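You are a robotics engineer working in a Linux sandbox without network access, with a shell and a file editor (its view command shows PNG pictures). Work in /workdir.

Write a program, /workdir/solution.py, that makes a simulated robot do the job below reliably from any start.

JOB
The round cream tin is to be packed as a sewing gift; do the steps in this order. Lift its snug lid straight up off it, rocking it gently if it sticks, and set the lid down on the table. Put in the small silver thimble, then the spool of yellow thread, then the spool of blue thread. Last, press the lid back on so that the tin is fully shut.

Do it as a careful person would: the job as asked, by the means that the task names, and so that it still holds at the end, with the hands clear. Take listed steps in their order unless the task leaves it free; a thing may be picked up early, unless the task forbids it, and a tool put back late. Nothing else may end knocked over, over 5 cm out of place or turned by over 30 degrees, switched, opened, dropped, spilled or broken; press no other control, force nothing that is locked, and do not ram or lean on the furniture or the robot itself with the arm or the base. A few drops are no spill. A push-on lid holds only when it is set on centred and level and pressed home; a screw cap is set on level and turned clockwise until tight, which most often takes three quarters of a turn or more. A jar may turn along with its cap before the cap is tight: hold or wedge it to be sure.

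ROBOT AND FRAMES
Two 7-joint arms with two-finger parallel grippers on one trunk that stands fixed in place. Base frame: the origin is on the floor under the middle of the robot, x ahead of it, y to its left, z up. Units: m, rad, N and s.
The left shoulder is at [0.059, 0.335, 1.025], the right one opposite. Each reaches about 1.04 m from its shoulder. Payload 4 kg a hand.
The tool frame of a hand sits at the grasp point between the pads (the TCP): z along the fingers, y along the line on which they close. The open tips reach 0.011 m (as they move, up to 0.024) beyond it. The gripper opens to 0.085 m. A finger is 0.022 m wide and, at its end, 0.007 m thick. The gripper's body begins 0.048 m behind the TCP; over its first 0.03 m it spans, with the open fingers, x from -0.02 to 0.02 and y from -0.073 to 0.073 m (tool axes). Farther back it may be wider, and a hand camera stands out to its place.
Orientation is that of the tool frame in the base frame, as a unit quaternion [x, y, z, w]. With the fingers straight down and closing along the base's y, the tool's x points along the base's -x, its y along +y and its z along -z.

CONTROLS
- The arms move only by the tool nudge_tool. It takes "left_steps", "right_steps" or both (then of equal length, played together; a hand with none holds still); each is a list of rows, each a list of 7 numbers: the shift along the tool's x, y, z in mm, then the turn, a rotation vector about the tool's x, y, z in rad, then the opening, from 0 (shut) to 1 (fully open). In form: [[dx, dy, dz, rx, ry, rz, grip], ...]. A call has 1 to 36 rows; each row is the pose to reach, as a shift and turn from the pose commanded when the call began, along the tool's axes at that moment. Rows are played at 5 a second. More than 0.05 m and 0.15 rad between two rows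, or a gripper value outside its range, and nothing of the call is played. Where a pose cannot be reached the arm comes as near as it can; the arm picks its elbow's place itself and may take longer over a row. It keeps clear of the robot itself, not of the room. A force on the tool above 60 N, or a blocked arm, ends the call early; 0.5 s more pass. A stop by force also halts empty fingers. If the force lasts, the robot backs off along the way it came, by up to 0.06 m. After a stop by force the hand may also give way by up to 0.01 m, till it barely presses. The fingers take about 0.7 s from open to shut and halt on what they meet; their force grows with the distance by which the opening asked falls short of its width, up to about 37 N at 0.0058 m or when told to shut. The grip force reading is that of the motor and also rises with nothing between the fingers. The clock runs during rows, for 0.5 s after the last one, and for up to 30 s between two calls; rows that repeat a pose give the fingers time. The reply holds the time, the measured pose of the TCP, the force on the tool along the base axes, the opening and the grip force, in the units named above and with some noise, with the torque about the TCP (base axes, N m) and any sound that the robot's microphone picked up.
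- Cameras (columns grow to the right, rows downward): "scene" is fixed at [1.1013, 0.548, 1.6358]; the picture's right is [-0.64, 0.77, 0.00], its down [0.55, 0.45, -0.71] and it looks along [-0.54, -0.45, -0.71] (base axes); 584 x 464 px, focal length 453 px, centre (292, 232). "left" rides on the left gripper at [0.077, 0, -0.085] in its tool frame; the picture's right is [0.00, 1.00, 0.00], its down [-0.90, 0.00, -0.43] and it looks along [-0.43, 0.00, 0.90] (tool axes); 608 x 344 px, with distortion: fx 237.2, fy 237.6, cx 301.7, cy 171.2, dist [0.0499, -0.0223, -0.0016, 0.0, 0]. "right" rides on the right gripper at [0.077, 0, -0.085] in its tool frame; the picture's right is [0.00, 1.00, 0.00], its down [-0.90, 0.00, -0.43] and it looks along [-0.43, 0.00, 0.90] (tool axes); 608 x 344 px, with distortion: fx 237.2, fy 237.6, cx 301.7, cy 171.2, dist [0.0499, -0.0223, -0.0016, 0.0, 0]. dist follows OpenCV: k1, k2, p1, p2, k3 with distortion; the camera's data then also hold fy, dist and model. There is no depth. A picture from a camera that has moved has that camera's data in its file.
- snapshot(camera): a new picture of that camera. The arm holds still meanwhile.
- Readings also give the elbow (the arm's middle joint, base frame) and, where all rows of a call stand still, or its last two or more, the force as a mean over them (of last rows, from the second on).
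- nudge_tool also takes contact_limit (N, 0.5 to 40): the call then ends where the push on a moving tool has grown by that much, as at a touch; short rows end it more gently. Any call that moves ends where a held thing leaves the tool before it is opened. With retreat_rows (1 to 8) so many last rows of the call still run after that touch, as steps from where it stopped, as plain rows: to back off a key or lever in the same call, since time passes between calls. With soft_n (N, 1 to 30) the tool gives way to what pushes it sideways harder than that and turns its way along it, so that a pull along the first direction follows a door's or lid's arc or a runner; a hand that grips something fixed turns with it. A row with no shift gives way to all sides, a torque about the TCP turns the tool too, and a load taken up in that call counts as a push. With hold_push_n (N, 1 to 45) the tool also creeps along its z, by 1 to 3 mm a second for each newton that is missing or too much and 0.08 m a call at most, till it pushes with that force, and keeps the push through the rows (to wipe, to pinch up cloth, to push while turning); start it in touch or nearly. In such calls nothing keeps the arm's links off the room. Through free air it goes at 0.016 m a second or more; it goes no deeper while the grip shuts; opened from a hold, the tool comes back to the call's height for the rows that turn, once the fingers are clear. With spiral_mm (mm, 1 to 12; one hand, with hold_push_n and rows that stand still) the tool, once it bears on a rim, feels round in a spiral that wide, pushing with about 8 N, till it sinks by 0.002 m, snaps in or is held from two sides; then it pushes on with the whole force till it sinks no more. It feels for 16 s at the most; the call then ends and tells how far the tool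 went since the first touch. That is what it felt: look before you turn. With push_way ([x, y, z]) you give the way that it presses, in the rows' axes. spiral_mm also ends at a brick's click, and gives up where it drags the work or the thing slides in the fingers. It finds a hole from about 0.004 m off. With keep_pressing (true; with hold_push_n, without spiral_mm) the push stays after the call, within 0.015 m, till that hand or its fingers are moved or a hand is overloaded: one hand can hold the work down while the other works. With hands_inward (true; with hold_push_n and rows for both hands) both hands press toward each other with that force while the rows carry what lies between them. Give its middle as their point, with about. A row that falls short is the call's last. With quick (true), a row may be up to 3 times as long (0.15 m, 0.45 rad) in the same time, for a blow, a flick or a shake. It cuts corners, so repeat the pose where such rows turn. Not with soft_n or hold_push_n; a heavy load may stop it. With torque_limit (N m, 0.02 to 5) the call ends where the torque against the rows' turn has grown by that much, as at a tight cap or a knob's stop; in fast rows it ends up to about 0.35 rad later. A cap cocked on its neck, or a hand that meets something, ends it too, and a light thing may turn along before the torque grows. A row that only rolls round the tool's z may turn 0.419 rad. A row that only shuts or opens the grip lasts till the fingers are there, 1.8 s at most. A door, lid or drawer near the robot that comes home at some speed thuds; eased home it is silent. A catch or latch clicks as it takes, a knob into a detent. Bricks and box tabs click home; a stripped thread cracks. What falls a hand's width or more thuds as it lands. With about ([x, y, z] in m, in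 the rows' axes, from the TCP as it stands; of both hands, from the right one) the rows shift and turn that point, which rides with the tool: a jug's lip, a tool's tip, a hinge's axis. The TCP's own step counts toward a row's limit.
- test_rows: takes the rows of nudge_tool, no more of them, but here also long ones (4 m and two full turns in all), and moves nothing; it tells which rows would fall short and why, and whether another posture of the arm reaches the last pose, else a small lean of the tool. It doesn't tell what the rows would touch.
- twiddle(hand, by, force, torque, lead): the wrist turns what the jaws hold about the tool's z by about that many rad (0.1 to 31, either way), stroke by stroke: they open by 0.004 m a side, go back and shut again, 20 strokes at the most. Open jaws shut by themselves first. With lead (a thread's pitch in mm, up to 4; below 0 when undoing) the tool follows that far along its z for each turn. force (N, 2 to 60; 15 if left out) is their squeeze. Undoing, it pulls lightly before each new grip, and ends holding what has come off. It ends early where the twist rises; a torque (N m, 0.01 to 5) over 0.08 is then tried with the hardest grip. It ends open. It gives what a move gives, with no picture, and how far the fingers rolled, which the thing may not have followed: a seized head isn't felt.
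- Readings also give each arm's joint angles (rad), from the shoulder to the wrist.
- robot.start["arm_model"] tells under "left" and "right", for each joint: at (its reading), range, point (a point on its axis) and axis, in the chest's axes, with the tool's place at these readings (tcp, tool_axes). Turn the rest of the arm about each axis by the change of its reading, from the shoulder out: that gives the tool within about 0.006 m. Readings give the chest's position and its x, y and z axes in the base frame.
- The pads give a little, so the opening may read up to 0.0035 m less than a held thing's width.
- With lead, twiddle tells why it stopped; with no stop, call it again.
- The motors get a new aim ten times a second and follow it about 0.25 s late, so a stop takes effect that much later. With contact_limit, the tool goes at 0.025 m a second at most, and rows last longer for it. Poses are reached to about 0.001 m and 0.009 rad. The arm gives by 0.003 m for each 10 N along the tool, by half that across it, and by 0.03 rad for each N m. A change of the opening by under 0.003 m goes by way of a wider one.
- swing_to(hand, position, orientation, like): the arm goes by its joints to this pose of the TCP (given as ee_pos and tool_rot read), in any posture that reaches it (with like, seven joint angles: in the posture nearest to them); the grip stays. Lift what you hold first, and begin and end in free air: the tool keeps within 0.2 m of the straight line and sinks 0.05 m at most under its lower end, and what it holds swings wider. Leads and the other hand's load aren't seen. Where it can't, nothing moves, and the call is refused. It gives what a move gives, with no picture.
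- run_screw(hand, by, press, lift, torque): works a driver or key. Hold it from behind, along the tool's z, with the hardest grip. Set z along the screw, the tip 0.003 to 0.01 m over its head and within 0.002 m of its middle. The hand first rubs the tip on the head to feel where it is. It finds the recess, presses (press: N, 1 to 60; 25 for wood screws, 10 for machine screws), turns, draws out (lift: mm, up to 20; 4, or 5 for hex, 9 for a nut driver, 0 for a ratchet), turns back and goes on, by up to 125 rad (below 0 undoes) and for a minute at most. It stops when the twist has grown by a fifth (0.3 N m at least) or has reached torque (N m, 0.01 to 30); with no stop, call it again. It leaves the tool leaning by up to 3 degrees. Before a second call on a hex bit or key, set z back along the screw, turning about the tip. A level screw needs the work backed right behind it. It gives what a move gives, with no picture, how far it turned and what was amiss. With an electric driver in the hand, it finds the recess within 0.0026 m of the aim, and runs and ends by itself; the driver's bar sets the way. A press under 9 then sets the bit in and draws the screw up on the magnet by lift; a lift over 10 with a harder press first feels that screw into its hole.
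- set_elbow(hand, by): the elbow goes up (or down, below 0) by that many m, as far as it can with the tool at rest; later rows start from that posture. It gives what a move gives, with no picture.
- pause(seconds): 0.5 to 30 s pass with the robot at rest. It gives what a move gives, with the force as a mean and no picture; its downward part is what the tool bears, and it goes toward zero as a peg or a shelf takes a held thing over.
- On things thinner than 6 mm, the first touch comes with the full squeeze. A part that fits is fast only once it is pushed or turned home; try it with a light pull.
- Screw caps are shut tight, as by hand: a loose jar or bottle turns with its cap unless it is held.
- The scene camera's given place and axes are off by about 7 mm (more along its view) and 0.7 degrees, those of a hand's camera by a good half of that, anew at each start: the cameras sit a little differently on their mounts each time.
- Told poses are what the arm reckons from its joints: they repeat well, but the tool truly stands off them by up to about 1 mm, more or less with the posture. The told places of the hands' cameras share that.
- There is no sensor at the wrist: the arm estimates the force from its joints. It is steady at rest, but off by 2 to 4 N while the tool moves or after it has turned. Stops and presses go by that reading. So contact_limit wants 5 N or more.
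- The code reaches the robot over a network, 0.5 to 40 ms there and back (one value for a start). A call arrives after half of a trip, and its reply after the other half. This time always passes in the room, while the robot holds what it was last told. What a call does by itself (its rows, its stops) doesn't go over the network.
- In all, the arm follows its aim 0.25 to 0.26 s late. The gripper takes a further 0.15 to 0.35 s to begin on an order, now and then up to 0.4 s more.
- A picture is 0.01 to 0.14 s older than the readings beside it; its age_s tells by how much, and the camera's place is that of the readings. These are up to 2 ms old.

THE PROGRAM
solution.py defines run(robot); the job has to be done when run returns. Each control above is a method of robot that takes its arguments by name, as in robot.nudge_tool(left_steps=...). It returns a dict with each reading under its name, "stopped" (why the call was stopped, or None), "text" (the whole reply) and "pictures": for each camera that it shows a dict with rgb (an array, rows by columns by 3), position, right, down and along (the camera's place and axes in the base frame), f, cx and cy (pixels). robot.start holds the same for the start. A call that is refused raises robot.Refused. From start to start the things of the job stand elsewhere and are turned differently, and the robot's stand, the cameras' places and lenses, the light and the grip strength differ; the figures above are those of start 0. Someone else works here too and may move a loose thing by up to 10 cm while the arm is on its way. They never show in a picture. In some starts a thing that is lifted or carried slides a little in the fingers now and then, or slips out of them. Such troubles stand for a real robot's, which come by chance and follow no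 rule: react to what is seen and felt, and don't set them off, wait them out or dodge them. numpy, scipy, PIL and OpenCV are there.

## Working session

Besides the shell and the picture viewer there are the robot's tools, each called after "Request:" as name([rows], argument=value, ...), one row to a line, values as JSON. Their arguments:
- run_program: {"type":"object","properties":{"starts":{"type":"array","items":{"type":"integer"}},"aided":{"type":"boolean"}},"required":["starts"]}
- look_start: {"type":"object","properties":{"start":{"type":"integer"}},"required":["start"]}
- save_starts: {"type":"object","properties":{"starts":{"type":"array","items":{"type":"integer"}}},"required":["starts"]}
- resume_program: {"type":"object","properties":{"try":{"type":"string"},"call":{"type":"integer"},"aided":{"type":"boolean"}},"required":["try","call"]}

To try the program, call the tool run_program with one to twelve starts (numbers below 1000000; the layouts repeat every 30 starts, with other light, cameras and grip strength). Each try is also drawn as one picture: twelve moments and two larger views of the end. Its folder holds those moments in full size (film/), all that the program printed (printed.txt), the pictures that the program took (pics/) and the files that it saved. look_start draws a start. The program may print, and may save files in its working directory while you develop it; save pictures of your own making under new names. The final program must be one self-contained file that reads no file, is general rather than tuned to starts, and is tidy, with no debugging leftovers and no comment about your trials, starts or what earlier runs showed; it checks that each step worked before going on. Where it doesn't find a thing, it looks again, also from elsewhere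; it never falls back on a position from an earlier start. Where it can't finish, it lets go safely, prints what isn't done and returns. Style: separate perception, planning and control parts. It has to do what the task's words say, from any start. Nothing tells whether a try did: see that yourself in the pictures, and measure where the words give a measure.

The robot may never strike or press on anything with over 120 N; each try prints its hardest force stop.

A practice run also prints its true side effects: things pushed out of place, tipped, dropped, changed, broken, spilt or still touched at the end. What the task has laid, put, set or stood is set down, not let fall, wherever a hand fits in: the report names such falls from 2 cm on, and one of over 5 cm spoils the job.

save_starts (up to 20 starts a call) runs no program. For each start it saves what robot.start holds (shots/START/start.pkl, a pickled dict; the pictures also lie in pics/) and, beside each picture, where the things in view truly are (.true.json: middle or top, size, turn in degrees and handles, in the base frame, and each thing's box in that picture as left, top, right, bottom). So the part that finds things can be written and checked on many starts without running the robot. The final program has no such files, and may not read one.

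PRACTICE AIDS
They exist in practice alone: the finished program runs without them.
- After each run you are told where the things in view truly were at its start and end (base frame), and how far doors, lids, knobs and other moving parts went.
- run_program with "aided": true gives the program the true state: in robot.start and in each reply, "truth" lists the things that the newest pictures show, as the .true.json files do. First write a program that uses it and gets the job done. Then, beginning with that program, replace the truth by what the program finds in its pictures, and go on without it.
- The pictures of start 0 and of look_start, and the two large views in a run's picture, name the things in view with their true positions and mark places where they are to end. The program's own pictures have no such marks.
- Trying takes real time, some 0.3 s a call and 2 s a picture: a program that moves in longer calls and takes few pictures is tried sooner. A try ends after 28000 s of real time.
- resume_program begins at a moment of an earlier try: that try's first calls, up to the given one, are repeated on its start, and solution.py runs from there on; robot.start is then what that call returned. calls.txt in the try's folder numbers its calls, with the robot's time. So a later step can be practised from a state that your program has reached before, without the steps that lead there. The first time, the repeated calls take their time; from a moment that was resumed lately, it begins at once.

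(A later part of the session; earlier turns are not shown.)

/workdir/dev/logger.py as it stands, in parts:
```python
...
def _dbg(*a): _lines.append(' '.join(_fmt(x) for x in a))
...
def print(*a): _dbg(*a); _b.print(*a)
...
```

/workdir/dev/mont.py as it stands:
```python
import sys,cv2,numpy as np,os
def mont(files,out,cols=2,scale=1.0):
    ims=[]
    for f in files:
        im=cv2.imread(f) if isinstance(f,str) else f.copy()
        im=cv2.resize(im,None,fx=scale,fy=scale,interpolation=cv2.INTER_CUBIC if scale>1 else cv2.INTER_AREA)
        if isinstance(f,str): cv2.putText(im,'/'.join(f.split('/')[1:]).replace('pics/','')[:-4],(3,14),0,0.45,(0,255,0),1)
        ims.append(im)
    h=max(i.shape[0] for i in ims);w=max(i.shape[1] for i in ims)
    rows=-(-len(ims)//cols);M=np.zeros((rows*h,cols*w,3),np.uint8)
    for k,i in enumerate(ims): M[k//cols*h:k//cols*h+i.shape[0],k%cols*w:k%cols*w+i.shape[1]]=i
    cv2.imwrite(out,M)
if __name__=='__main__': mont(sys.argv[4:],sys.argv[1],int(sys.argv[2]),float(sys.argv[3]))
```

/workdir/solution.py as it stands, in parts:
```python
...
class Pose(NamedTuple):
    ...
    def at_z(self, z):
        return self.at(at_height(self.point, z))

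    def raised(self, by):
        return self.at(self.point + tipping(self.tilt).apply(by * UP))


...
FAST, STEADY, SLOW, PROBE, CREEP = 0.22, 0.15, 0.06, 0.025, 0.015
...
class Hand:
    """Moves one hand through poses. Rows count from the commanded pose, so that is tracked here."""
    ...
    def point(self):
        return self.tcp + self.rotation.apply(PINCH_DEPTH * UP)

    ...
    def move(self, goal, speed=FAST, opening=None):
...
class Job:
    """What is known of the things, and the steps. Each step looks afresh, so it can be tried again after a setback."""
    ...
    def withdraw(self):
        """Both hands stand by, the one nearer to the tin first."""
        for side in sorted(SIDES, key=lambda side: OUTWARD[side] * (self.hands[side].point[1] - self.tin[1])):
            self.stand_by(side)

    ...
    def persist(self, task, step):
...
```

```bash
cd /workdir && cat runs/037_start328/trace.txt runs/038_start328/trace.txt | cut -c1-200
```

```text
  #2 179.3  move<rise<carry_lid L [0.6392, 0.0477, 0.9543] F [-0.7, -0.6, -0.6] o 0.0204 q7 2.649   
  #3 180.7  move<carry_lid L [0.6391, 0.0485, 0.9544] F [-1.1, 0.3, -1.1] o 0.0204 q7 2.641   
  #4  snap 1 left level_lid<centre_lid
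held lid c[0.6391, 0.0485, 0.9273] s[-0.003, 0.008] sup1.00 [-0.3927  0.2435] [  0.049   -0.0233 -13.0817]
  #5 182.7  move<centre_lid L [0.64, 0.0487, 0.9165] F [-0.6, 0.6, 0.9] o 0.0204 q7 2.616   
  #6  snap 2 left level_lid<centre_lid
held lid c[0.6398, 0.0483, 0.8889] s[-0.004, 0.008] sup1.00 [-0.4104  0.2762] [ -0.1797  -0.434  -13.574 ]
  #7 184.4  feel L [0.6399, 0.0485, 0.8989] F [-1.1, 0.8, -2.1] o 0.0204 q7 2.594   
  #8 185.6  set_fingers L [0.64, 0.0486, 0.8992] F [-0.3, 0.5, -1.1] o 0.0363 q7 2.594   
  #9 188.0  feel<press_lid L [0.6395, 0.0483, 0.8931] F [-0.4, -0.1, 2.4] o 0.0363 q7 2.587 stopped in row 9 (left hand): TOUCH ['heard: snap'] 
  #10 189.3  move<press_lid L [0.6401, 0.0485, 0.9013] F [1.9, -1.0, -0.3] o 0.0363 q7 2.599   
  #11 190.6  move<rise<press_lid L [0.6393, 0.0481, 0.9301] F [1.2, -0.2, -0.7] o 0.0363 q7 2.618   
  #12 192.0  move<look_down_on<look_at_lid L [0.6399, 0.0485, 0.9558] F [-1.6, -0.7, 0.4] o 0.0851 q7 2.635   
  #13  snap 3 left look_down_on<look_at_lid
ring lid c[0.6394, 0.0487, 0.8674] s[-0.004, 0.01] sup0.99
True [0.6394 0.0487 0.851 ] True
  #14 194.8  move<stand_by<withdraw L [0.5156, 0.3581, 1.0631] F [-0.7, -0.7, -2.2] o 0.0851 q7 2.648   
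  #2 179.5  move<rise<carry_lid L [0.6398, 0.0474, 0.9538] F [-0.5, -0.8, -0.2] o 0.0207 q7 2.649   
  #3 180.8  move<carry_lid L [0.6394, 0.0487, 0.9546] F [-0.7, 0.2, -0.9] o 0.0207 q7 2.649   
  #4  snap 1 left level_lid<centre_lid
held lid c[0.6395, 0.0486, 0.9244] s[-0.003, 0.01] sup1.00 [-0.346   0.3827] [  0.0534  -0.1435 -16.2061]
  #5 182.6  move<centre_lid L [0.6398, 0.0479, 0.919] F [-0.2, 0.3, 1.1] o 0.0207 q7 2.623   
  #6  snap 2 left level_lid<centre_lid
held lid c[0.6395, 0.0475, 0.8887] s[-0.003, 0.01] sup0.97 [-0.3749  0.3618] [ -0.2573  -0.3837 -16.3433]
  #7 184.4  feel L [0.6403, 0.049, 0.9018] F [-1.7, 0.3, -2.0] o 0.0207 q7 2.606   
  #8 185.5  set_fingers L [0.6406, 0.0489, 0.9021] F [-0.8, 0.1, -1.1] o 0.0359 q7 2.597   
  #9 188.1  feel<press_lid L [0.6402, 0.0486, 0.8933] F [0.1, -0.1, 2.4] o 0.0359 q7 2.594 stopped in row 10 (left hand): TOUCH ['heard: snap'] 
  #10 189.4  move<press_lid L [0.6396, 0.0481, 0.9012] F [1.1, -1.0, -0.8] o 0.0359 q7 2.595   
  #11 190.8  move<rise<press_lid L [0.6393, 0.0482, 0.9298] F [0.4, 0.6, -1.3] o 0.0359 q7 2.616   
  #12 192.1  move<look_down_on<look_at_lid L [0.6391, 0.0475, 0.9549] F [-0.3, -0.1, 0.0] o 0.0851 q7 2.635   
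  #13  snap 3 left look_down_on<look_at_lid
ring lid c[0.6391, 0.0485, 0.8674] s[-0.003, 0.01] sup1.00
True [0.6391 0.0485 0.851 ] True
  #14 194.9  move<stand_by<withdraw L [0.5161, 0.3577, 1.0629] F [-1.1, 0.2, -1.8] o 0.0851 q7 2.648   
```

```bash
cd /workdir && cat > dev/tilt_tail.py <<'E'

def run(robot):
    """test: the knob is gripped askew on purpose, to try the levelling"""
    job = Job(robot)
    rng = np.random.default_rng(int(abs(sum(robot.start['pictures']['scene']['position']))*1e4))
    plain = Hand.pick
    def pick(self, grasp, narrowest, widest):
        a = rng.uniform(0, 2*np.pi); m = rng.uniform(0.15, 0.27)
        _dbg("ASKEW", round(a, 2), round(m, 2))
        askew = grasp.raised(0.004)._replace(tilt=grasp.tilt + m*np.array([np.cos(a), np.sin(a)]))
        self.move(askew.at_z(askew.point[2] + 0.015), SLOW)
        ok = plain(self, askew, narrowest, widest)
        return ok
    Hand.pick = pick
    job.persist("find", job.survey)
    for _ in range(2):
        print(job.persist("open", job.set_lid_aside), job.persist("close", job.close_tin))
    job.withdraw()
E
cat src/*.py dev/tilt_tail.py dev/logger.py > solution.py
```

```text
(no output)
```

Request:
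run_program(starts=[0,1,2,3], aided=true)

```text
start 0: the program ran to its end; ended at 289 s after 206 calls; force stops 0; side effects: none; picture: runs/039_start0/film.png
truly, at the start (base frame, m): button tin middle [0.64, 0.05, 0.822], turned -90.0 degrees; thimble middle [0.632, 0.497, 0.791], turned 113.0 degrees; thread spool middle [0.559, -0.256, 0.801], turned 123.0 degrees; thread spool middle [0.747, -0.409, 0.801], turned 54.0 degrees; lid middle [0.64, 0.05, 0.868], turned -90.0 degrees
truly, at the end (base frame, m): button tin middle [0.641, 0.051, 0.822], turned -90.0 degrees; thimble middle [0.632, 0.497, 0.791], turned 113.0 degrees; thread spool middle [0.559, -0.256, 0.801], turned 123.0 degrees; thread spool middle [0.747, -0.409, 0.801], turned 54.0 degrees; lid middle [0.641, 0.051, 0.868], turned -87.0 degrees; white dish middle [0.84, 0.31, 0.79], turned -90.0 degrees
Setback in 'close': the lid hangs askew.
Setback in 'close': it slipped from the fingers.
Setback in 'close': the lid hangs askew.
Setback in 'close': it slipped from the fingers.
True True
Setback in 'close': it slipped from the fingers.
True True

start 1: the program ran to its end; ended at 251 s after 161 calls; force stops 0; side effects: none; picture: runs/039_start1/film.png
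truly, at the start (base frame, m): button tin middle [0.64, 0.05, 0.822], turned -90.0 degrees; thimble middle [0.691, 0.253, 0.791], turned -64.0 degrees; thread spool middle [0.547, -0.31, 0.801], turned 80.0 degrees; thread spool middle [0.614, -0.261, 0.801], turned 91.0 degrees; lid middle [0.64, 0.05, 0.868], turned -90.0 degrees
truly, at the end (base frame, m): button tin middle [0.638, 0.052, 0.822], turned -90.0 degrees; thimble middle [0.691, 0.253, 0.791], turned -64.0 degrees; thread spool middle [0.547, -0.31, 0.801], turned 80.0 degrees; thread spool middle [0.614, -0.261, 0.801], turned 91.0 degrees; lid middle [0.638, 0.052, 0.868], turned -90.0 degrees; white dish middle [0.84, 0.31, 0.79], turned -90.0 degrees
Setback in 'close': the lid hangs askew.
True True
True True

start 2: the program ran to its end; ended at 157 s after 105 calls; force stops 0; side effects: none; picture: runs/039_start2/film.png
truly, at the start (base frame, m): button tin middle [0.64, 0.0, 0.822], turned -90.0 degrees; thimble middle [0.727, 0.284, 0.791], turned 125.0 degrees; thread spool middle [0.732, -0.335, 0.801], turned 151.0 degrees; thread spool middle [0.616, -0.318, 0.801], turned 68.0 degrees; lid middle [0.64, 0.0, 0.868], turned -90.0 degrees
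truly, at the end (base frame, m): button tin middle [0.639, -0.002, 0.822], turned -90.0 degrees; thimble middle [0.727, 0.284, 0.791], turned 125.0 degrees; thread spool middle [0.732, -0.335, 0.801], turned 151.0 degrees; thread spool middle [0.616, -0.318, 0.801], turned 68.0 degrees; lid middle [0.639, -0.002, 0.868], turned -90.0 degrees; button middle [0.669, -0.052, 0.786], turned 9.0 degrees; button middle [0.684, 0.028, 0.786], turned -57.0 degrees; white dish middle [0.84, 0.26, 0.79], turned -90.0 degrees; button middle [0.694, -0.012, 0.786], turned -24.0 degrees
truly, parts that move: chain-nose pliers grip turns from 21 (shut) to 0 (open) degrees: 20.8 at the start, 20.8 to 20.8 on the way, 20.8 at the end; chain-nose pliers grip turns from 17 (shut) to 0 (open) degrees: 17 at the start, 17 to 17 on the way, 17 at the end
True True
True True

start 3: the program ran to its end; ended at 155 s after 105 calls; force stops 0; side effects: none; picture: runs/039_start3/film.png
truly, at the start (base frame, m): button tin middle [0.64, -0.05, 0.822], turned -90.0 degrees; thimble middle [0.613, 0.309, 0.791], turned 124.0 degrees; thread spool middle [0.661, -0.187, 0.801], turned 65.0 degrees; thread spool middle [0.542, -0.232, 0.801], turned 114.0 degrees; lid middle [0.64, -0.05, 0.868], turned -90.0 degrees
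truly, at the end (base frame, m): button tin middle [0.64, -0.051, 0.822], turned -90.0 degrees; thimble middle [0.613, 0.309, 0.791], turned 124.0 degrees; thread spool middle [0.661, -0.187, 0.801], turned 65.0 degrees; thread spool middle [0.542, -0.232, 0.801], turned 114.0 degrees; lid middle [0.64, -0.051, 0.868], turned -91.0 degrees; button middle [0.67, -0.101, 0.786], turned 9.0 degrees; button middle [0.685, -0.021, 0.786], turned -57.0 degrees; white dish middle [0.84, 0.21, 0.79], turned -90.0 degrees; button middle [0.695, -0.061, 0.786], turned -24.0 degrees
truly, parts that move: chain-nose pliers grip turns from 21 (shut) to 0 (open) degrees: 20.8 at the start, 20.8 to 20.8 on the way, 20.8 at the end; chain-nose pliers grip turns from 21 (shut) to 0 (open) degrees: 20.8 at the start, 20.8 to 20.8 on the way, 20.8 at the end; chain-nose pliers grip turns from 17 (shut) to 0 (open) degrees: 17 at the start, 17 to 17 on the way, 17 at the end; chain-nose pliers grip turns from 17 (shut) to 0 (open) degrees: 17 at the start, 17 to 17 on the way, 17 at the end
True True
True True
```

```bash
cd /workdir && for s in 0 1; do echo == $s; grep -E "ASKEW|held lid|Setback|left the tool|reach|heard" runs/039_start$s/trace.txt | sed 's/c\[[^]]*\] //' | cut -c1-150; done
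```

```text
== 0
ASKEW 0.97 0.15
  #13 21.7  move<work_lid_loose<set_lid_aside L [0.6417, 0.0525, 0.9059] F [1.0, 0.4, -2.4] o 0.0207 q7 2.765  ['heard: pop']  lid[0.641, 0.05, 0.876]
held lid s[-0.034, -0.151] sup0.98 [-1.9277 -8.6563] [  0.4219   2.4535 -17.7067]
held lid s[-0.002, 0.0] sup0.92 [-0.1252  0.0105] [  0.03    -0.7997 -17.8105]
ASKEW 6.25 0.23
held lid s[-0.201, 0.146] sup0.97 [-11.6008   8.8266] [  4.2567  -2.4203 -18.0816]
held lid s[-0.116, 0.052] sup1.00 [-6.7439  3.3957] [  2.4498  -0.861  -18.1477]
held lid s[-0.116, 0.052] sup1.00 [-6.7603  3.4294] [  2.4354  -0.8695 -18.1275]
Setback in 'close': the lid hangs askew.
ASKEW 0.36 0.24
  #66 104.6  move<rise<carry_lid L [0.6708, 0.2912, 0.9381] F [0.3, 0.3, 0.2] o 0.0 q7 2.793 stopped in row 12 (left hand): the held thing left the to
Setback in 'close': it slipped from the fingers.
ASKEW 0.23 0.19
held lid s[-0.193, -0.013] sup1.00 [-11.2077  -0.2683] [  3.461    0.0518 -17.9025]
held lid s[-0.048, 0.019] sup0.95 [-2.8675  1.5668] [  0.4917  -0.469  -18.324 ]
held lid s[-0.048, 0.018] sup0.95 [-2.9037  1.4858] [  0.4886  -0.4955 -18.3154]
held lid s[-0.048, 0.012] sup0.95 [-2.864   1.1186] [  0.8789  -0.5364 -18.1741]
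Setback in 'close': the lid hangs askew.
ASKEW 0.88 0.2
  #110 164.4  move<rise<carry_lid L [0.6672, 0.2892, 0.9092] F [1.0, 0.5, -1.5] o 0.0 q7 2.765 stopped in row 10 (left hand): the held thing left the 
Setback in 'close': it slipped from the fingers.
ASKEW 3.96 0.18
held lid s[0.157, 0.074] sup0.98 [8.8945 4.6772] [ -3.2881  -0.784  -16.1265]
held lid s[-0.005, -0.009] sup0.98 [-0.3889 -0.0777] [ -0.9615   0.6524 -16.5203]
held lid s[-0.002, -0.009] sup0.96 [-0.2423 -0.069 ] [ -0.615    0.4927 -16.32  ]
  #136 198.3  feel<press_lid<close_tin L [0.6407, 0.0491, 0.8926] F [0.4, 0.1, 2.2] o 0.0353 q7 2.656 stopped in row 12 (left hand): TOUCH ['heard: sn
ASKEW 0.32 0.17
  #149 210.8  move<work_lid_loose<set_lid_aside L [0.644, 0.0518, 0.9045] F [0.0, 0.4, -2.5] o 0.0204 q7 2.782  ['heard: pop']  tin[0.641, 0.051, 0.82
held lid s[-0.133, -0.114] sup1.00 [-7.6367 -6.5465] [  2.4259   1.312  -16.7068]
held lid s[-0.003, -0.001] sup0.96 [-0.1872 -0.0644] [ -0.3005  -0.1478 -17.1517]
ASKEW 1.71 0.21
  #174 247.0  move<rise<carry_lid L [0.669, 0.2951, 0.9041] F [-0.7, 0.5, 1.0] o 0.0 q7 2.761 stopped in row 9 (left hand): the held thing left the to
Setback in 'close': it slipped from the fingers.
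ASKEW 0.96 0.22
held lid s[-0.188, -0.127] sup0.99 [-10.8444  -6.8291] [  2.5724   1.8795 -16.5517]
held lid s[-0.001, -0.006] sup0.94 [-0.0954  0.085 ] [ -0.5959  -0.1611 -16.7116]
held lid s[-0.001, -0.005] sup0.99 [-0.105   0.1729] [ -0.6526  -0.1099 -16.775 ]
  #200 281.6  feel<press_lid<close_tin L [0.6423, 0.0502, 0.8927] F [-0.6, -0.9, 4.2] o 0.0353 q7 2.646 stopped in row 12 (left hand): TOUCH ['heard: 
  #201 282.2  move<press_lid<close_tin L [0.6419, 0.0507, 0.8927] F [-1.0, -0.9, -0.2] o 0.0361 q7 2.646 stopped in row 1 (left hand): the held thing 
== 1
ASKEW 3.8 0.16
  #13 20.4  move<work_lid_loose<set_lid_aside L [0.6365, 0.0487, 0.9053] F [-1.5, -0.6, -0.3] o 0.0209 q7 2.84  ['heard: pop']  lid[0.639, 0.051, 0.87
held lid s[0.043, 0.141] sup0.98 [2.4741 8.0807] [ -0.44    -2.3712 -17.7914]
held lid s[-0.002, -0.004] sup0.93 [-0.1317 -0.2144] [ -0.0482   0.3069 -18.2064]
ASKEW 6.25 0.23
held lid s[-0.193, 0.13] sup0.93 [-11.0289   8.0748] [  3.7023  -2.13   -17.4293]
held lid s[-0.103, 0.04] sup1.00 [-5.8511  2.8739] [  1.9572  -0.4431 -17.5391]
held lid s[-0.105, 0.04] sup1.00 [-5.9524  2.9077] [  1.8915  -0.5566 -17.5413]
Setback in 'close': the lid hangs askew.
ASKEW 4.5 0.19
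held lid s[0.032, 0.171] sup0.97 [1.8198 9.8193] [ -1.4588  -3.2884 -17.8709]
held lid s[0.007, 0.005] sup0.90 [0.4042 0.2985] [ -0.724   -0.0948 -17.7242]
ASKEW 1.03 0.2
held lid s[-0.196, -0.09] sup1.00 [-11.187   -4.5215] [  3.8566   1.8595 -16.8718]
held lid s[-0.014, -0.001] sup1.00 [-0.7692  0.5501] [  0.2609  -0.2442 -17.5244]
held lid s[0.001, -0.013] sup0.95 [ 0.0689 -0.1143] [ -0.0972  -0.1334 -17.2193]
  #106 172.2  feel<press_lid<close_tin L [0.6405, 0.0505, 0.8922] F [0.1, 0.9, 2.8] o 0.0355 q7 2.773 stopped in row 13 (left hand): TOUCH ['heard: sn
ASKEW 2.45 0.23
  #118 183.9  set_fingers<pick<pick L [0.6366, 0.0536, 0.8968] F [0.0, -2.3, -0.4] o 0.0209 q7 2.761  ['heard: pop']  lid[0.64, 0.051, 0.867]/0
held lid s[0.231, -0.042] sup0.97 [13.2318 -2.3783] [ -3.6846   0.3367 -16.3179]
held lid s[-0.004, 0.005] sup0.98 [-0.2331  0.2966] [  0.4408  -0.6169 -16.8962]
ASKEW 3.75 0.21
held lid s[0.202, 0.002] sup0.97 [11.4771  0.7838] [ -3.4844   0.3254 -17.1722]
held lid s[0.002, -0.007] sup0.90 [0.0084 0.2623] [ -0.2441   0.1348 -17.1217]
held lid s[0.006, -0.008] sup1.00 [0.2251 0.2182] [ -0.0267   0.5945 -17.4894]
  #156 244.4  feel<press_lid<close_tin L [0.6395, 0.0516, 0.8924] F [0.3, 3.1, 2.3] o 0.036 q7 2.717 stopped in row 13 (left hand): TOUCH ['heard: sna
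```

```bash
cd /workdir && sh dev/build.sh final && awk 'length>120' solution.py; grep -nE '_dbg|_INJECT|truth' solution.py; python -m pyflakes solution.py 2>&1 | head; cp solution.py /tmp/solution_v3.py; cat src/12_items.py src/13_room.py
```

```text
1693 solution.py
python3.13: No module named pyflakes


# =============================================================================
# Perception: thimble and spools
# =============================================================================

TRACE, FAINT, LIKELY, CLEAR, SURE = 0.2, 0.33, 0.43, 0.55, 0.7     # grades of a sighting's score
BLUENESS, YELLOWNESS = np.float32([-1, 0, 1]), np.float32([-1.5, 2.5, -1])


class Sighting(NamedTuple):
    item: Item
    score: float


def ramp(values, low, high):
    return np.clip((values - low) / (high - low), 0, 1)


def log_colours(view):
    """Per pixel, its colour and how that differs from the usual one around it, on a log scale."""
    own = np.log(cv2.GaussianBlur(view.rgb, (0, 0), 0.7) + 12)
    return own, own - np.log(cv2.medianBlur(view.rgb.astype(np.uint8), 61) + np.float32(12))


class Drafts:
    """How an item would show in a view, for rows of (x, y) if it stands or (x, y, heading) if it lies."""

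    HALF_TURN = np.linspace(-90, 90, 9)

    def __init__(self, view, kind, places, z):
        self.view, self.lying = view, places.shape[1] == 3
        if self.lying:
            self.middles = at_height(places, z + kind.radius)
            axes = at_height(np.c_[np.cos(places[:, 2]), np.sin(places[:, 2])], 0.0)
        else:
            self.middles, axes = at_height(places, z + kind.length / 2), np.tile(UP, (len(places), 1))
        eye = view.position - self.middles
        self.eye_height = (eye * axes).sum(axis=1, keepdims=True)
        front = unit(eye - self.eye_height * axes)
        self.eye_radius = (eye * front).sum(axis=1, keepdims=True)
        self.frames = np.stack([front, np.cross(axes, front), axes], axis=1)
        profile = np.array(kind.profile) - [kind.length / 2, 0]
        toward_eye = np.where(self.eye_height[..., None] > 0, profile, profile[::-1])
        self.far, self.near, self.face = (toward_eye[:, [index]] for index in (1, 2, 3))
        overhangs = self.face[..., 1:] > self.near[..., 1:]
        self.lip = np.where(overhangs, self.near * [1, 0] + self.face * [0, 1], self.face)

    def marks(self, levels, degrees):
        """Pixels at (height, radius) and angles round from the front, and which the near face does not hide."""
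        height, radius, angles = np.broadcast_arrays(levels[..., 0], levels[..., 1], np.radians(degrees))
        x, y = radius * np.cos(angles), radius * np.sin(angles)
        share = (self.lip[..., 0] - height) / (self.eye_height - height + 1e-9)
        shown = (share <= 0) | (np.hypot(x + share * (self.eye_radius - x), y - share * y) > self.lip[..., 1])
        return self.view.project(self.middles[:, None] + np.stack([x, y, height], axis=-1) @ self.frames), shown

    def along_body(self, *shares):
        return self.far + np.array(shares)[:, None] * (self.near - self.far)

    def lengthwise(self, shares, angles):
        """Lines along the body at these angles; shares beyond 0 to 1 prolong them past its ends."""
        return [self.marks(self.along_body(*shares), angle) for angle in angles]

    def outline(self):
        arcs = [(self.face, self.HALF_TURN + 180), (self.lip, self.HALF_TURN), (self.far, 0.9 * self.HALF_TURN)]
        return self.lengthwise(np.linspace(0, 1, 6), (-88, 88)) + [self.marks(*arc) for arc in arcs]

    def body(self):
        """Pixels on the body by [place, stripe, step along it], and which of them show."""
        stripes = self.lengthwise((0.12, 0.37, 0.62, 0.85), (-50, -25, 0, 25, 50))
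        return [np.stack(parts, axis=1) for parts in zip(*stripes)]

    def near_face(self):
        return self.marks(self.face * [1, 0.7], np.arange(0, 360, 45))[0]

    def halo(self):
        """Pixels all around the item; the first six lie just beyond its two ends."""
        before, beyond = self.along_body(-0.1) + [0, 0.005], self.along_body(1.2) + [0, 0.006]
        ends, corners = np.array([-22, 0, 22]), np.array([-90, -68, -45, 45, 68, 90])
        parts = [(before, ends), (beyond, ends + 180), (before, corners), (beyond, corners + 180),
                 (self.along_body(0.35, 0.35, 0.7, 0.7) + [0, 0.005], [-90, 90] * 2)]
        return np.concatenate([self.marks(*part)[0] for part in parts], axis=1)


class Finder:
    """Fits one kind of item to a view, by its outline and by evidence (0 to 1 per pixel) of its body."""

    def __init__(self, view, kind, evidence):
        self.view, self.kind = view, kind
        self.edges, self.evidence = edge_field(view), evidence * view.clear

    def edge_match(self, lines):
        """From -1 to 1: how well edges run along these lines rather than across them."""
        steps = np.concatenate([np.diff(pixels, axis=1) for pixels, _ in lines], axis=1)
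        starts = np.concatenate([pixels[:, :-1] for pixels, _ in lines], axis=1)
        lengths = np.concatenate([shown[:, 1:] for _, shown in lines], axis=1) * np.linalg.norm(steps, axis=2)
        angles = 2 * np.arctan2(steps[..., 1], steps[..., 0])
        field = sample(self.edges, starts + steps / 2)
        return np.average(field[..., 0] * np.cos(angles) + field[..., 1] * np.sin(angles), 1, lengths + 1e-6)

    def on_body(self, drafts):
        pixels, shown = drafts.body()
        return (sample(self.evidence, pixels) * shown).sum(axis=(1, 2)) / (shown.sum(axis=(1, 2)) + 1)

    def cues(self, drafts):
        """(weight, values) for all that speaks for or against each draft, besides its outline."""
        raise NotImplementedError

    def scores(self, places, z):
        drafts = Drafts(self.view, self.kind, places, z)
        cues = [(1.0, self.edge_match(drafts.outline())), (-0.08, drafts.lying), *self.cues(drafts)]
        return sum(weight * values for weight, values in cues)

    def polish(self, place, z):
        """Climb from a rough place to the best match nearby."""
        moves = np.reshape(np.meshgrid(*[[0, -1, 1, -2, 2]] * len(place)), (len(place), -1)).T * [1, 1, 80][:len(place)]
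        for step in (0.0012, 0.0006, 0.0003):
            scores = self.scores(place + step * moves, z)
            place = place + step * moves[np.argmax(scores)]
        return Sighting(Item(self.kind, at_height(place, z), *place[2:]), scores.max())

    def recheck(self, item):
        place = item.foot[:2] if item.heading is None else np.r_[item.foot[:2], item.heading]
        return self.polish(place, item.foot[2])

    def seeds(self, area, allowed, z):
        """Cells where the evidence forms a patch that is no larger than the item."""
        evidence, seen = from_above(self.view, cv2.blur(self.evidence, (3, 3)), area, z + self.kind.radius)
        evidence = cv2.GaussianBlur(evidence * seen, (0, 0), 0.003 / CELL)
        span = int(0.95 * self.kind.length / CELL)
        ring = cv2.circle(np.zeros((2 * span + 1,) * 2, np.uint8), (span, span), span, 1)
        around = 0.1 + 0.3 * cv2.dilate(evidence, ring) + cv2.filter2D(evidence, -1, ring / ring.sum())
        return peaks(allowed * evidence / around * cv2.blur(seen, (span, span)) ** 2, area, 0.6, 0.022, 20)

    def search(self, area, allowed, z):
        """Sightings, standing and lying, among the allowed cells of a level area."""
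        reach = self.kind.radius + 0.006
        standing = np.mgrid[-reach:reach:0.0015, -reach:reach:0.0015].reshape(2, -1).T
        lying = np.mgrid[-reach:reach:0.003, -reach:reach:0.003, 0:2 * np.pi:np.pi / 8].reshape(3, -1).T
        return [self.polish(places[np.argmax(self.scores(places, z))], z) for seed in self.seeds(area, allowed, z)
                for places in (standing + seed, lying + np.r_[seed, 0])]


class SpoolFinder(Finder):
    """A spool shows by the colour of its thread, which must not run on past its ends."""

    def __init__(self, view, kind):
        own, extra = log_colours(view)
        red, green, blue = cv2.split(own)
        if kind == BLUE_SPOOL:
            thread = ramp(np.minimum(blue - red, 3 * (green - red)), 0.3, 0.8)
        else:
            thread = ramp(np.minimum(extra @ YELLOWNESS, green - blue - 1.2 * np.abs(red - green)), 0.08, 0.35)
        super().__init__(view, kind, thread)

    def cues(self, drafts):
        around = sample(self.evidence, drafts.halo())
        runs_on = ramp(around[:, :6].mean(axis=1), 0.2, 0.6)
        return [(0.5, self.on_body(drafts)), (-0.5, around.mean(axis=1)), (-0.25, runs_on)]


class ThimbleFinder(Finder):
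    """The thimble mirrors what is around it: it is grey or dark, with a lengthwise shine, on a calm, warm ground."""

    def __init__(self, view):
        own, extra = log_colours(view)
        colourless = view.clear * (1 - ramp(np.maximum(1.5 * own @ BLUENESS, np.abs(own @ YELLOWNESS)), 0.2, 0.35))
        dark = colourless * ramp(-extra[..., 1], 0.08, 0.35) * ramp(extra @ BLUENESS, -0.35, -0.15)
        self.grey = colourless * ramp(extra @ BLUENESS, 0.02, 0.2)
        self.tones = tones(view.rgb, 0.7)
        super().__init__(view, THIMBLE, 0.6 * self.grey + 0.4 * dark)

    def shine_cues(self, drafts):
        light = sample(self.tones, drafts.body()[0])[..., 2]
        stripes = light.mean(axis=2)
        gleam = stripes[:, 1:-1].max(axis=1) - stripes[:, [0, -1]].max(axis=1)
        across, along = np.ptp(stripes, axis=1), light.std(axis=2).mean(axis=1)
        return [(0.1, np.tanh(gleam / 0.3)), (0.22, np.tanh(across / 0.4)), (-0.22, np.tanh(along / 0.2))]

    def ground_cues(self, drafts):
        halo = drafts.halo()
        ground, seen = sample(self.tones, halo) * [1, 1, 0.2], sample(self.view.clear, halo) + 0.05
        usual = (ground * seen[..., None]).sum(axis=1, keepdims=True) / seen.sum(axis=1)[:, None, None]
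        unrest = np.sqrt(np.average(np.square(ground - usual).sum(axis=2), 1, seen))
        cold = np.average(ramp(ground[..., 0], -0.05, 0.1), 1, seen)
        return [(-0.43, ramp(unrest, 0.0, 0.25)), (-0.4, cold), (-0.33, sample(self.grey, halo).mean(axis=1))]

    def cues(self, drafts):
        face = sample(self.evidence, drafts.near_face()).mean(axis=1)
        return [(0.27, self.on_body(drafts)), (0.15, face), *self.shine_cues(drafts), *self.ground_cues(drafts)]


class NewcomerFinder(Finder):
    """A thing that has come into the tin shows by what has changed there."""

    def __init__(self, view, kind, change):
        super().__init__(view, kind, change)
        self.edges *= cv2.dilate(cv2.blur(change, (5, 5)), np.ones((9, 9), np.uint8))[..., None]

    def cues(self, drafts):
        face, around = (sample(self.evidence, pixels).mean(axis=1) for pixels in (drafts.near_face(), drafts.halo()))
        return [(0.25, self.on_body(drafts)), (0.25, face), (-0.5, around)]


def finder_for(view, kind):
    return ThimbleFinder(view) if kind == THIMBLE else SpoolFinder(view, kind)


def sight_items(view, kind, area, tin, lid):
    """Sightings of an item outside the tin, on the table or on the lid."""
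    view.blank(drum(tin, LID_RADIUS, (TABLE_Z, TIN_RIM_Z + 0.002)))
    view.blank(drum(lid, KNOB_RADIUS + 0.004, (lid[2] + LID_EDGE, lid[2] + KNOB_TOP)))
    finder = finder_for(view, kind)
    near = flat_distance(area, view.position) < 1.3 * (view.position[2] - TABLE_Z)
    on_lid = (flat_distance(area, lid) < LID_RADIUS) & (lid[2] == TABLE_Z)
    sightings = finder.search(area, near & ~on_lid, TABLE_Z) + finder.search(area, near & on_lid, TABLE_Z + LID_HEIGHT)
    _dbg("sight", kind, sightings)
    return sightings


def likeliest(sightings, least):
    return max(sightings + [Sighting(None, least)], key=lambda sighting: sighting.score).item


# =============================================================================
# Perception: free room on the table and in the tin
# =============================================================================

def not_plain_wood(image, seen):
    """The cells of a top view that have another hue than wood, or lie on an outline stronger than its grain."""
    tone = tones(cv2.medianBlur(image.astype(np.uint8), 9).astype(np.float32), 1.0) * [1, 1, 0.4]
    rough = np.sqrt(np.square(np.gradient(tone, axis=(0, 1))).sum(axis=(0, 3))) * seen
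    outlines, _ = ndimage.label(rough > 0.025)
    strong = np.isin(outlines, outlines[rough > 0.06])
    return seen & (strong | (tone[..., 0] > -0.04) | (tone[..., 0] + tone[..., 1] > 0.2))


def bare_table(views, tin):
    """Spots of plain wood, joined to where the tin stands, and how much room the lid would have there."""
    known = np.zeros(WORK_AREA.shape[:2], bool)
    taken = np.zeros_like(known)
    for view in views:
        image, seen = from_above(view, view.rgb, WORK_AREA, TABLE_Z)
        seen = ndimage.binary_erosion(seen, iterations=2)
        known |= seen
        taken |= not_plain_wood(image, seen)
    width = ndimage.distance_transform_edt(known & ~taken) * CELL
    patches, _ = ndimage.label(width > 0.015)
    joined = np.isin(patches, patches[(patches > 0) & (flat_distance(WORK_AREA, tin) < 2 * TIN_RADIUS)])
    fits = joined & (width > LID_RADIUS)
    return at_height(WORK_AREA[fits], TABLE_Z), width[fits] - LID_RADIUS


def clutter_around(view, item, items):
    """Places near an item where something unknown lies on the table."""
    for other in items:
        reach, top = (0.004 + other.kind.radius, other.kind.length) if other.heading is None else (
            0.7 * other.kind.length, 2 * other.kind.radius)
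        view.blank(drum(other.foot, reach, (other.foot[2], other.foot[2] + top)))
    area = area_around(item.foot, 0.07)
    image, seen = from_above(view, view.rgb, area, TABLE_Z + 0.005)
    foreign = not_plain_wood(image, ndimage.binary_erosion(seen, iterations=2))
    return area[::3, ::3][foreign[::3, ::3]]


def find_buttons(view, tin):
    """The places of the loose buttons on the tin's floor."""
    area = area_around(tin, 0.11, 0.001)
    votes = circle_votes(view, area, BUTTON_RADIUS - 0.0005, TIN_FLOOR_Z + BUTTON_HEIGHT - 0.001)
    return peaks(votes * (flat_distance(area, tin) < 0.08), area, 0.4, 0.016, 8)


class TinLook(NamedTuple):
    """A look down into the open tin, and where the hand stood for it."""
    side: str
    view: View
    rim: Circle
    standpoint: np.ndarray


def sight_newcomer(kind, before, after):
    """Sightings of an item that has come into the tin between two looks by the same hand."""
    floor, shift = drum(after.rim.centre, 0.06, [TIN_FLOOR_Z]), at_height(after.rim.centre - before.rim.centre, 0)
    old_floor = floor - shift if np.linalg.norm(shift) > 0.003 else floor
    warp, _ = cv2.findHomography(before.view.project(old_floor), after.view.project(floor))
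    old = cv2.warpPerspective(before.view.rgb, warp, after.view.clear.shape[::-1])
    old, new = (cv2.GaussianBlur(np.log(image + 20), (0, 0), 1.0) for image in (old, after.view.rgb))
    old += cv2.GaussianBlur(new - old, (0, 0), 20.0)
    leeway = np.ones((3, 3), np.uint8)
    difference = new - np.clip(new, cv2.erode(old, leeway), cv2.dilate(old, leeway))
    solid = cv2.morphologyEx(cv2.medianBlur(np.linalg.norm(difference, axis=2), 5), cv2.MORPH_OPEN, np.ones((7, 7)))
    finder = NewcomerFinder(after.view, kind, ramp(solid, 0.04, 0.2))
    area = area_around(after.rim.centre, 0.14)
    sightings = finder.search(area, flat_distance(area, after.rim.centre) < 0.09, TIN_FLOOR_Z)
    _dbg("newcomer", kind, sightings)
    return sightings
```

Request:
run_program(starts=[420])

```text
start 420: the program ran to its end; ended at 195 s after 108 calls; force stops 0; side effects: none; picture: runs/040_start420/film.png
truly, at the start (base frame, m): button tin middle [0.64, 0.05, 0.822], turned -90.0 degrees; thimble middle [0.632, 0.497, 0.791], turned 113.0 degrees; thread spool middle [0.559, -0.256, 0.801], turned 123.0 degrees; thread spool middle [0.747, -0.409, 0.801], turned 54.0 degrees; lid middle [0.64, 0.05, 0.868], turned -90.0 degrees
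truly, at the end (base frame, m): button tin middle [0.64, 0.05, 0.822], turned -90.0 degrees; lid middle [0.64, 0.05, 0.868], turned -90.0 degrees; white dish middle [0.84, 0.31, 0.79], turned -90.0 degrees
truly, parts that move: chain-nose pliers grip turns from 21 (shut) to 0 (open) degrees: 20.8 at the start, 20.8 to 20.8 on the way, 20.8 at the end; chain-nose pliers grip turns from 17 (shut) to 0 (open) degrees: 17 at the start, 17 to 17 on the way, 17 at the end
The tin is packed and shut.
```

Request:
run_program(starts=[421,422,423,424,425,426,427,428,429,430,431,432])

```text
start 421: the program ran to its end; ended at 187 s after 101 calls; force stops 0; side effects: none; picture: runs/041_start421/film.png
truly, at the start (base frame, m): button tin middle [0.64, 0.05, 0.822], turned -90.0 degrees; thimble middle [0.691, 0.253, 0.791], turned -64.0 degrees; thread spool middle [0.547, -0.31, 0.801], turned 80.0 degrees; thread spool middle [0.614, -0.261, 0.801], turned 91.0 degrees; lid middle [0.64, 0.05, 0.868], turned -90.0 degrees
truly, at the end (base frame, m): button tin middle [0.64, 0.05, 0.822], turned -90.0 degrees; lid middle [0.64, 0.05, 0.868], turned -90.0 degrees; white dish middle [0.84, 0.31, 0.79], turned -90.0 degrees
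The tin is packed and shut.

start 422: the program ran to its end; ended at 211 s after 114 calls; force stops 0; side effects: none; picture: runs/041_start422/film.png
truly, at the start (base frame, m): button tin middle [0.64, 0.0, 0.822], turned -90.0 degrees; thimble middle [0.727, 0.284, 0.791], turned 125.0 degrees; thread spool middle [0.732, -0.335, 0.801], turned 151.0 degrees; thread spool middle [0.616, -0.318, 0.801], turned 68.0 degrees; lid middle [0.64, 0.0, 0.868], turned -90.0 degrees
truly, at the end (base frame, m): button tin middle [0.64, 0.0, 0.822], turned -90.0 degrees; lid middle [0.64, 0.0, 0.868], turned -90.0 degrees; white dish middle [0.84, 0.26, 0.79], turned -90.0 degrees
truly, parts that move: chain-nose pliers grip turns from 21 (shut) to 0 (open) degrees: 20.8 at the start, 20.8 to 20.8 on the way, 20.8 at the end
Setback in 'put in the thimble': it slipped from the fingers.
The tin is packed and shut.

start 423: the program ran to its end; ended at 229 s after 123 calls; force stops 0; side effects: none; picture: runs/041_start423/film.png
truly, at the start (base frame, m): button tin middle [0.64, -0.05, 0.822], turned -90.0 degrees; thimble middle [0.613, 0.309, 0.791], turned 124.0 degrees; thread spool middle [0.661, -0.187, 0.801], turned 65.0 degrees; thread spool middle [0.542, -0.232, 0.801], turned 114.0 degrees; lid middle [0.64, -0.05, 0.868], turned -90.0 degrees
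truly, at the end (base frame, m): button tin middle [0.64, -0.049, 0.822], turned -90.0 degrees; thimble middle [0.624, -0.037, 0.792], turned -166.0 degrees; thread spool middle [0.657, -0.057, 0.805], turned -75.0 degrees; thread spool middle [0.622, -0.085, 0.805], turned 43.0 degrees; lid middle [0.64, -0.049, 0.868], turned -90.0 degrees; button middle [0.67, -0.099, 0.786], turned 9.0 degrees; button middle [0.685, -0.019, 0.786], turned -57.0 degrees; white dish middle [0.84, 0.21, 0.79], turned -90.0 degrees; button middle [0.695, -0.059, 0.786], turned -24.0 degrees
truly, parts that move: chain-nose pliers grip turns from 21 (shut) to 0 (open) degrees: 20.8 at the start, 20.8 to 20.8 on the way, 20.8 at the end; chain-nose pliers grip turns from 21 (shut) to 0 (open) degrees: 20.8 at the start, 20.8 to 20.8 on the way, 20.8 at the end; chain-nose pliers grip turns from 17 (shut) to 0 (open) degrees: 17 at the start, 17 to 17 on the way, 17 at the end; chain-nose pliers grip turns from 17 (shut) to 0 (open) degrees: 17 at the start, 17 to 17 on the way, 17 at the end
Setback in 'put in the thimble': it slipped from the fingers.
The tin is packed and shut.

start 424: the program ran to its end; ended at 182 s after 103 calls; force stops 0; side effects: none; picture: runs/041_start424/film.png
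truly, at the start (base frame, m): button tin middle [0.64, 0.0, 0.822], turned -90.0 degrees; thimble middle [0.744, 0.141, 0.791], turned 35.0 degrees; thread spool middle [0.637, -0.419, 0.801], turned -34.0 degrees; thread spool middle [0.63, -0.207, 0.801], turned -83.0 degrees; lid middle [0.64, 0.0, 0.868], turned -90.0 degrees
truly, at the end (base frame, m): button tin middle [0.64, 0.0, 0.822], turned -90.0 degrees; lid middle [0.64, 0.0, 0.868], turned -89.0 degrees; white dish middle [0.84, 0.26, 0.79], turned -90.0 degrees
truly, parts that move: chain-nose pliers grip turns from 21 (shut) to 0 (open) degrees: 20.8 at the start, 20.8 to 20.8 on the way, 20.8 at the end
The tin is packed and shut.

start 425: the program ran to its end; ended at 184 s after 100 calls; force stops 0; side effects: none; picture: runs/041_start425/film.png
truly, at the start (base frame, m): button tin middle [0.64, 0.05, 0.822], turned -90.0 degrees; thimble middle [0.677, 0.253, 0.791], turned -178.0 degrees; thread spool middle [0.594, -0.347, 0.801], turned 176.0 degrees; thread spool middle [0.698, -0.41, 0.801], turned -178.0 degrees; lid middle [0.64, 0.05, 0.868], turned -90.0 degrees
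truly, at the end (base frame, m): button tin middle [0.64, 0.05, 0.822], turned -90.0 degrees; lid middle [0.64, 0.05, 0.868], turned -90.0 degrees; white dish middle [0.84, 0.31, 0.79], turned -90.0 degrees
truly, parts that move: chain-nose pliers grip turns from 17 (shut) to 0 (open) degrees: 17 at the start, 17 to 17 on the way, 17 at the end; chain-nose pliers grip turns from 21 (shut) to 0 (open) degrees: 20.8 at the start, 20.8 to 20.8 on the way, 20.8 at the end
The tin is packed and shut.

start 426: the program ran to its end; ended at 198 s after 101 calls; force stops 0; side effects: none; picture: runs/041_start426/film.png
truly, at the start (base frame, m): button tin middle [0.64, 0.0, 0.822], turned -90.0 degrees; thimble middle [0.542, 0.197, 0.791], turned 117.0 degrees; thread spool middle [0.528, -0.29, 0.801], turned -51.0 degrees; thread spool middle [0.613, -0.313, 0.801], turned 61.0 degrees; lid middle [0.64, 0.0, 0.868], turned -90.0 degrees
truly, at the end (base frame, m): button tin middle [0.64, 0.0, 0.822], turned -90.0 degrees; lid middle [0.64, 0.0, 0.868], turned -90.0 degrees; white dish middle [0.84, 0.26, 0.79], turned -90.0 degrees
truly, parts that move: chain-nose pliers grip turns from 21 (shut) to 0 (open) degrees: 20.8 at the start, 20.8 to 20.8 on the way, 20.8 at the end
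The tin is packed and shut.

start 427: the program ran to its end; ended at 203 s after 114 calls; force stops 0; side effects: none; picture: runs/041_start427/film.png
truly, at the start (base frame, m): button tin middle [0.64, 0.05, 0.822], turned -90.0 degrees; thimble middle [0.516, 0.407, 0.791], turned 3.0 degrees; thread spool middle [0.519, -0.088, 0.801], turned 92.0 degrees; thread spool middle [0.543, -0.282, 0.801], turned -121.0 degrees; lid middle [0.64, 0.05, 0.868], turned -90.0 degrees
truly, at the end (base frame, m): button tin middle [0.64, 0.05, 0.822], turned -90.0 degrees; lid middle [0.64, 0.05, 0.868], turned -90.0 degrees; white dish middle [0.84, 0.31, 0.79], turned -90.0 degrees
truly, parts that move: chain-nose pliers grip turns from 17 (shut) to 0 (open) degrees: 17 at the start, 17 to 17 on the way, 17 at the end
Setback in 'put in the blue spool': it slipped from the fingers.
The tin is packed and shut.

start 428: the program ran to its end; ended at 195 s after 108 calls; force stops 0; side effects: none; picture: runs/041_start428/film.png
truly, at the start (base frame, m): button tin middle [0.64, 0.0, 0.822], turned -90.0 degrees; thimble middle [0.658, 0.383, 0.791], turned -156.0 degrees; thread spool middle [0.636, -0.262, 0.801], turned 42.0 degrees; thread spool middle [0.519, -0.157, 0.801], turned -80.0 degrees; lid middle [0.64, 0.0, 0.868], turned -90.0 degrees
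truly, at the end (base frame, m): button tin middle [0.64, 0.0, 0.822], turned -90.0 degrees; thimble middle [0.621, 0.009, 0.795], turned -70.0 degrees; thread spool middle [0.657, -0.01, 0.805], turned 19.0 degrees; thread spool middle [0.622, -0.037, 0.805], turned 151.0 degrees; lid middle [0.64, 0.0, 0.868], turned -90.0 degrees; white dish middle [0.84, 0.26, 0.79], turned -90.0 degrees; button middle [0.685, 0.03, 0.786], turned -57.0 degrees; button middle [0.695, -0.01, 0.786], turned -24.0 degrees
truly, parts that move: chain-nose pliers grip turns from 21 (shut) to 0 (open) degrees: 20.8 at the start, 20.8 to 20.8 on the way, 20.8 at the end
The tin is packed and shut.

start 429: the program ran to its end; ended at 187 s after 103 calls; force stops 0; side effects: none; picture: runs/041_start429/film.png
truly, at the start (base frame, m): button tin middle [0.64, 0.05, 0.822], turned -90.0 degrees; thimble middle [0.625, 0.293, 0.791], turned 108.0 degrees; thread spool middle [0.611, -0.363, 0.801], turned 73.0 degrees; thread spool middle [0.523, -0.101, 0.801], turned 152.0 degrees; lid middle [0.64, 0.05, 0.868], turned -90.0 degrees
truly, at the end (base frame, m): button tin middle [0.64, 0.05, 0.822], turned -90.0 degrees; lid middle [0.64, 0.05, 0.868], turned -88.0 degrees; white dish middle [0.84, 0.31, 0.79], turned -90.0 degrees
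truly, parts that move: chain-nose pliers grip turns from 17 (shut) to 0 (open) degrees: 17 at the start, 17 to 17 on the way, 17 at the end
The tin is packed and shut.

start 430: the program ran to its end; ended at 196 s after 111 calls; force stops 0; side effects: none; picture: runs/041_start430/film.png
truly, at the start (base frame, m): button tin middle [0.64, 0.0, 0.822], turned -90.0 degrees; thimble middle [0.518, 0.428, 0.791], turned 93.0 degrees; thread spool middle [0.694, -0.148, 0.801], turned -156.0 degrees; thread spool middle [0.602, -0.293, 0.801], turned 36.0 degrees; lid middle [0.64, 0.0, 0.868], turned -90.0 degrees
truly, at the end (base frame, m): button tin middle [0.64, 0.0, 0.822], turned -90.0 degrees; lid middle [0.64, 0.0, 0.868], turned -89.0 degrees; white dish middle [0.84, 0.26, 0.79], turned -90.0 degrees
The tin is packed and shut.

start 431: the program ran to its end; ended at 176 s after 100 calls; force stops 0; side effects: none; picture: runs/041_start431/film.png
truly, at the start (base frame, m): button tin middle [0.64, 0.05, 0.822], turned -90.0 degrees; thimble middle [0.532, 0.459, 0.791], turned -128.0 degrees; thread spool middle [0.54, -0.283, 0.801], turned -130.0 degrees; thread spool middle [0.709, -0.173, 0.801], turned -87.0 degrees; lid middle [0.64, 0.05, 0.868], turned -90.0 degrees
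truly, at the end (base frame, m): button tin middle [0.64, 0.05, 0.822], turned -90.0 degrees; lid middle [0.64, 0.05, 0.868], turned -90.0 degrees; white dish middle [0.84, 0.31, 0.79], turned -90.0 degrees
The tin is packed and shut.

start 432: the program ran to its end; ended at 207 s after 109 calls; force stops 0; side effects: none; picture: runs/041_start432/film.png
truly, at the start (base frame, m): button tin middle [0.64, 0.0, 0.822], turned -90.0 degrees; thimble middle [0.738, 0.297, 0.791], turned 130.0 degrees; thread spool middle [0.515, -0.217, 0.801], turned -145.0 degrees; thread spool middle [0.634, -0.462, 0.801], turned 143.0 degrees; lid middle [0.64, 0.0, 0.868], turned -90.0 degrees
truly, at the end (base frame, m): button tin middle [0.64, 0.0, 0.822], turned -90.0 degrees; lid middle [0.64, 0.0, 0.868], turned -90.0 degrees; white dish middle [0.84, 0.26, 0.79], turned -90.0 degrees
truly, parts that move: chain-nose pliers grip turns from 21 (shut) to 0 (open) degrees: 20.8 at the start, 20.8 to 20.8 on the way, 20.8 at the end
The tin is packed and shut.
```

```bash
cd /workdir && cat dev/tins.py; python dev/tins.py v/tins.png 041
```

```text
# montage of the last look into the open tin of each run (final builds: found from the camera's place)
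import sys,glob,json,cv2,numpy as np
sys.path.insert(0,'/workdir'); sys.path.insert(0,'/workdir/dev')
import solution as S
from mont import mont
ims=[]
for d in sorted(sum([glob.glob('/workdir/runs/%s*'%a) for a in sys.argv[2:]],[])):
    for f in sorted(glob.glob(d+'/pics/*t.png'))[::-1]:
        p=json.load(open(f[:-4]+'.json')); p['rgb']=cv2.imread(f)[...,::-1]
        v=S.View(p); best=None
        if not 0.98<v.position[2]<1.07: continue
        for y in(-.05,0,.05):
            c=np.array([.64,y,S.TIN_RIM_Z]); px=v.project(c)
            if abs(px[0]-304)<25 and abs(px[1]-150)<70: best=px
        if best is None: continue
        x,y=best.astype(int); im=cv2.imread(f)
        if np.median(im[y-60:y+30,x-60:x+60])>150: continue
        crop=cv2.resize(im[max(y-135,0):y+75,x-110:x+110],(308,294),interpolation=cv2.INTER_CUBIC)
        crop=(255*(crop/255.)**0.75).astype(np.uint8)
        cv2.putText(crop,d.split('start')[-1],(3,16),0,0.6,(0,255,0),2); ims.append(crop); break
    else: print('none',d)
mont(ims,sys.argv[1],5)
```

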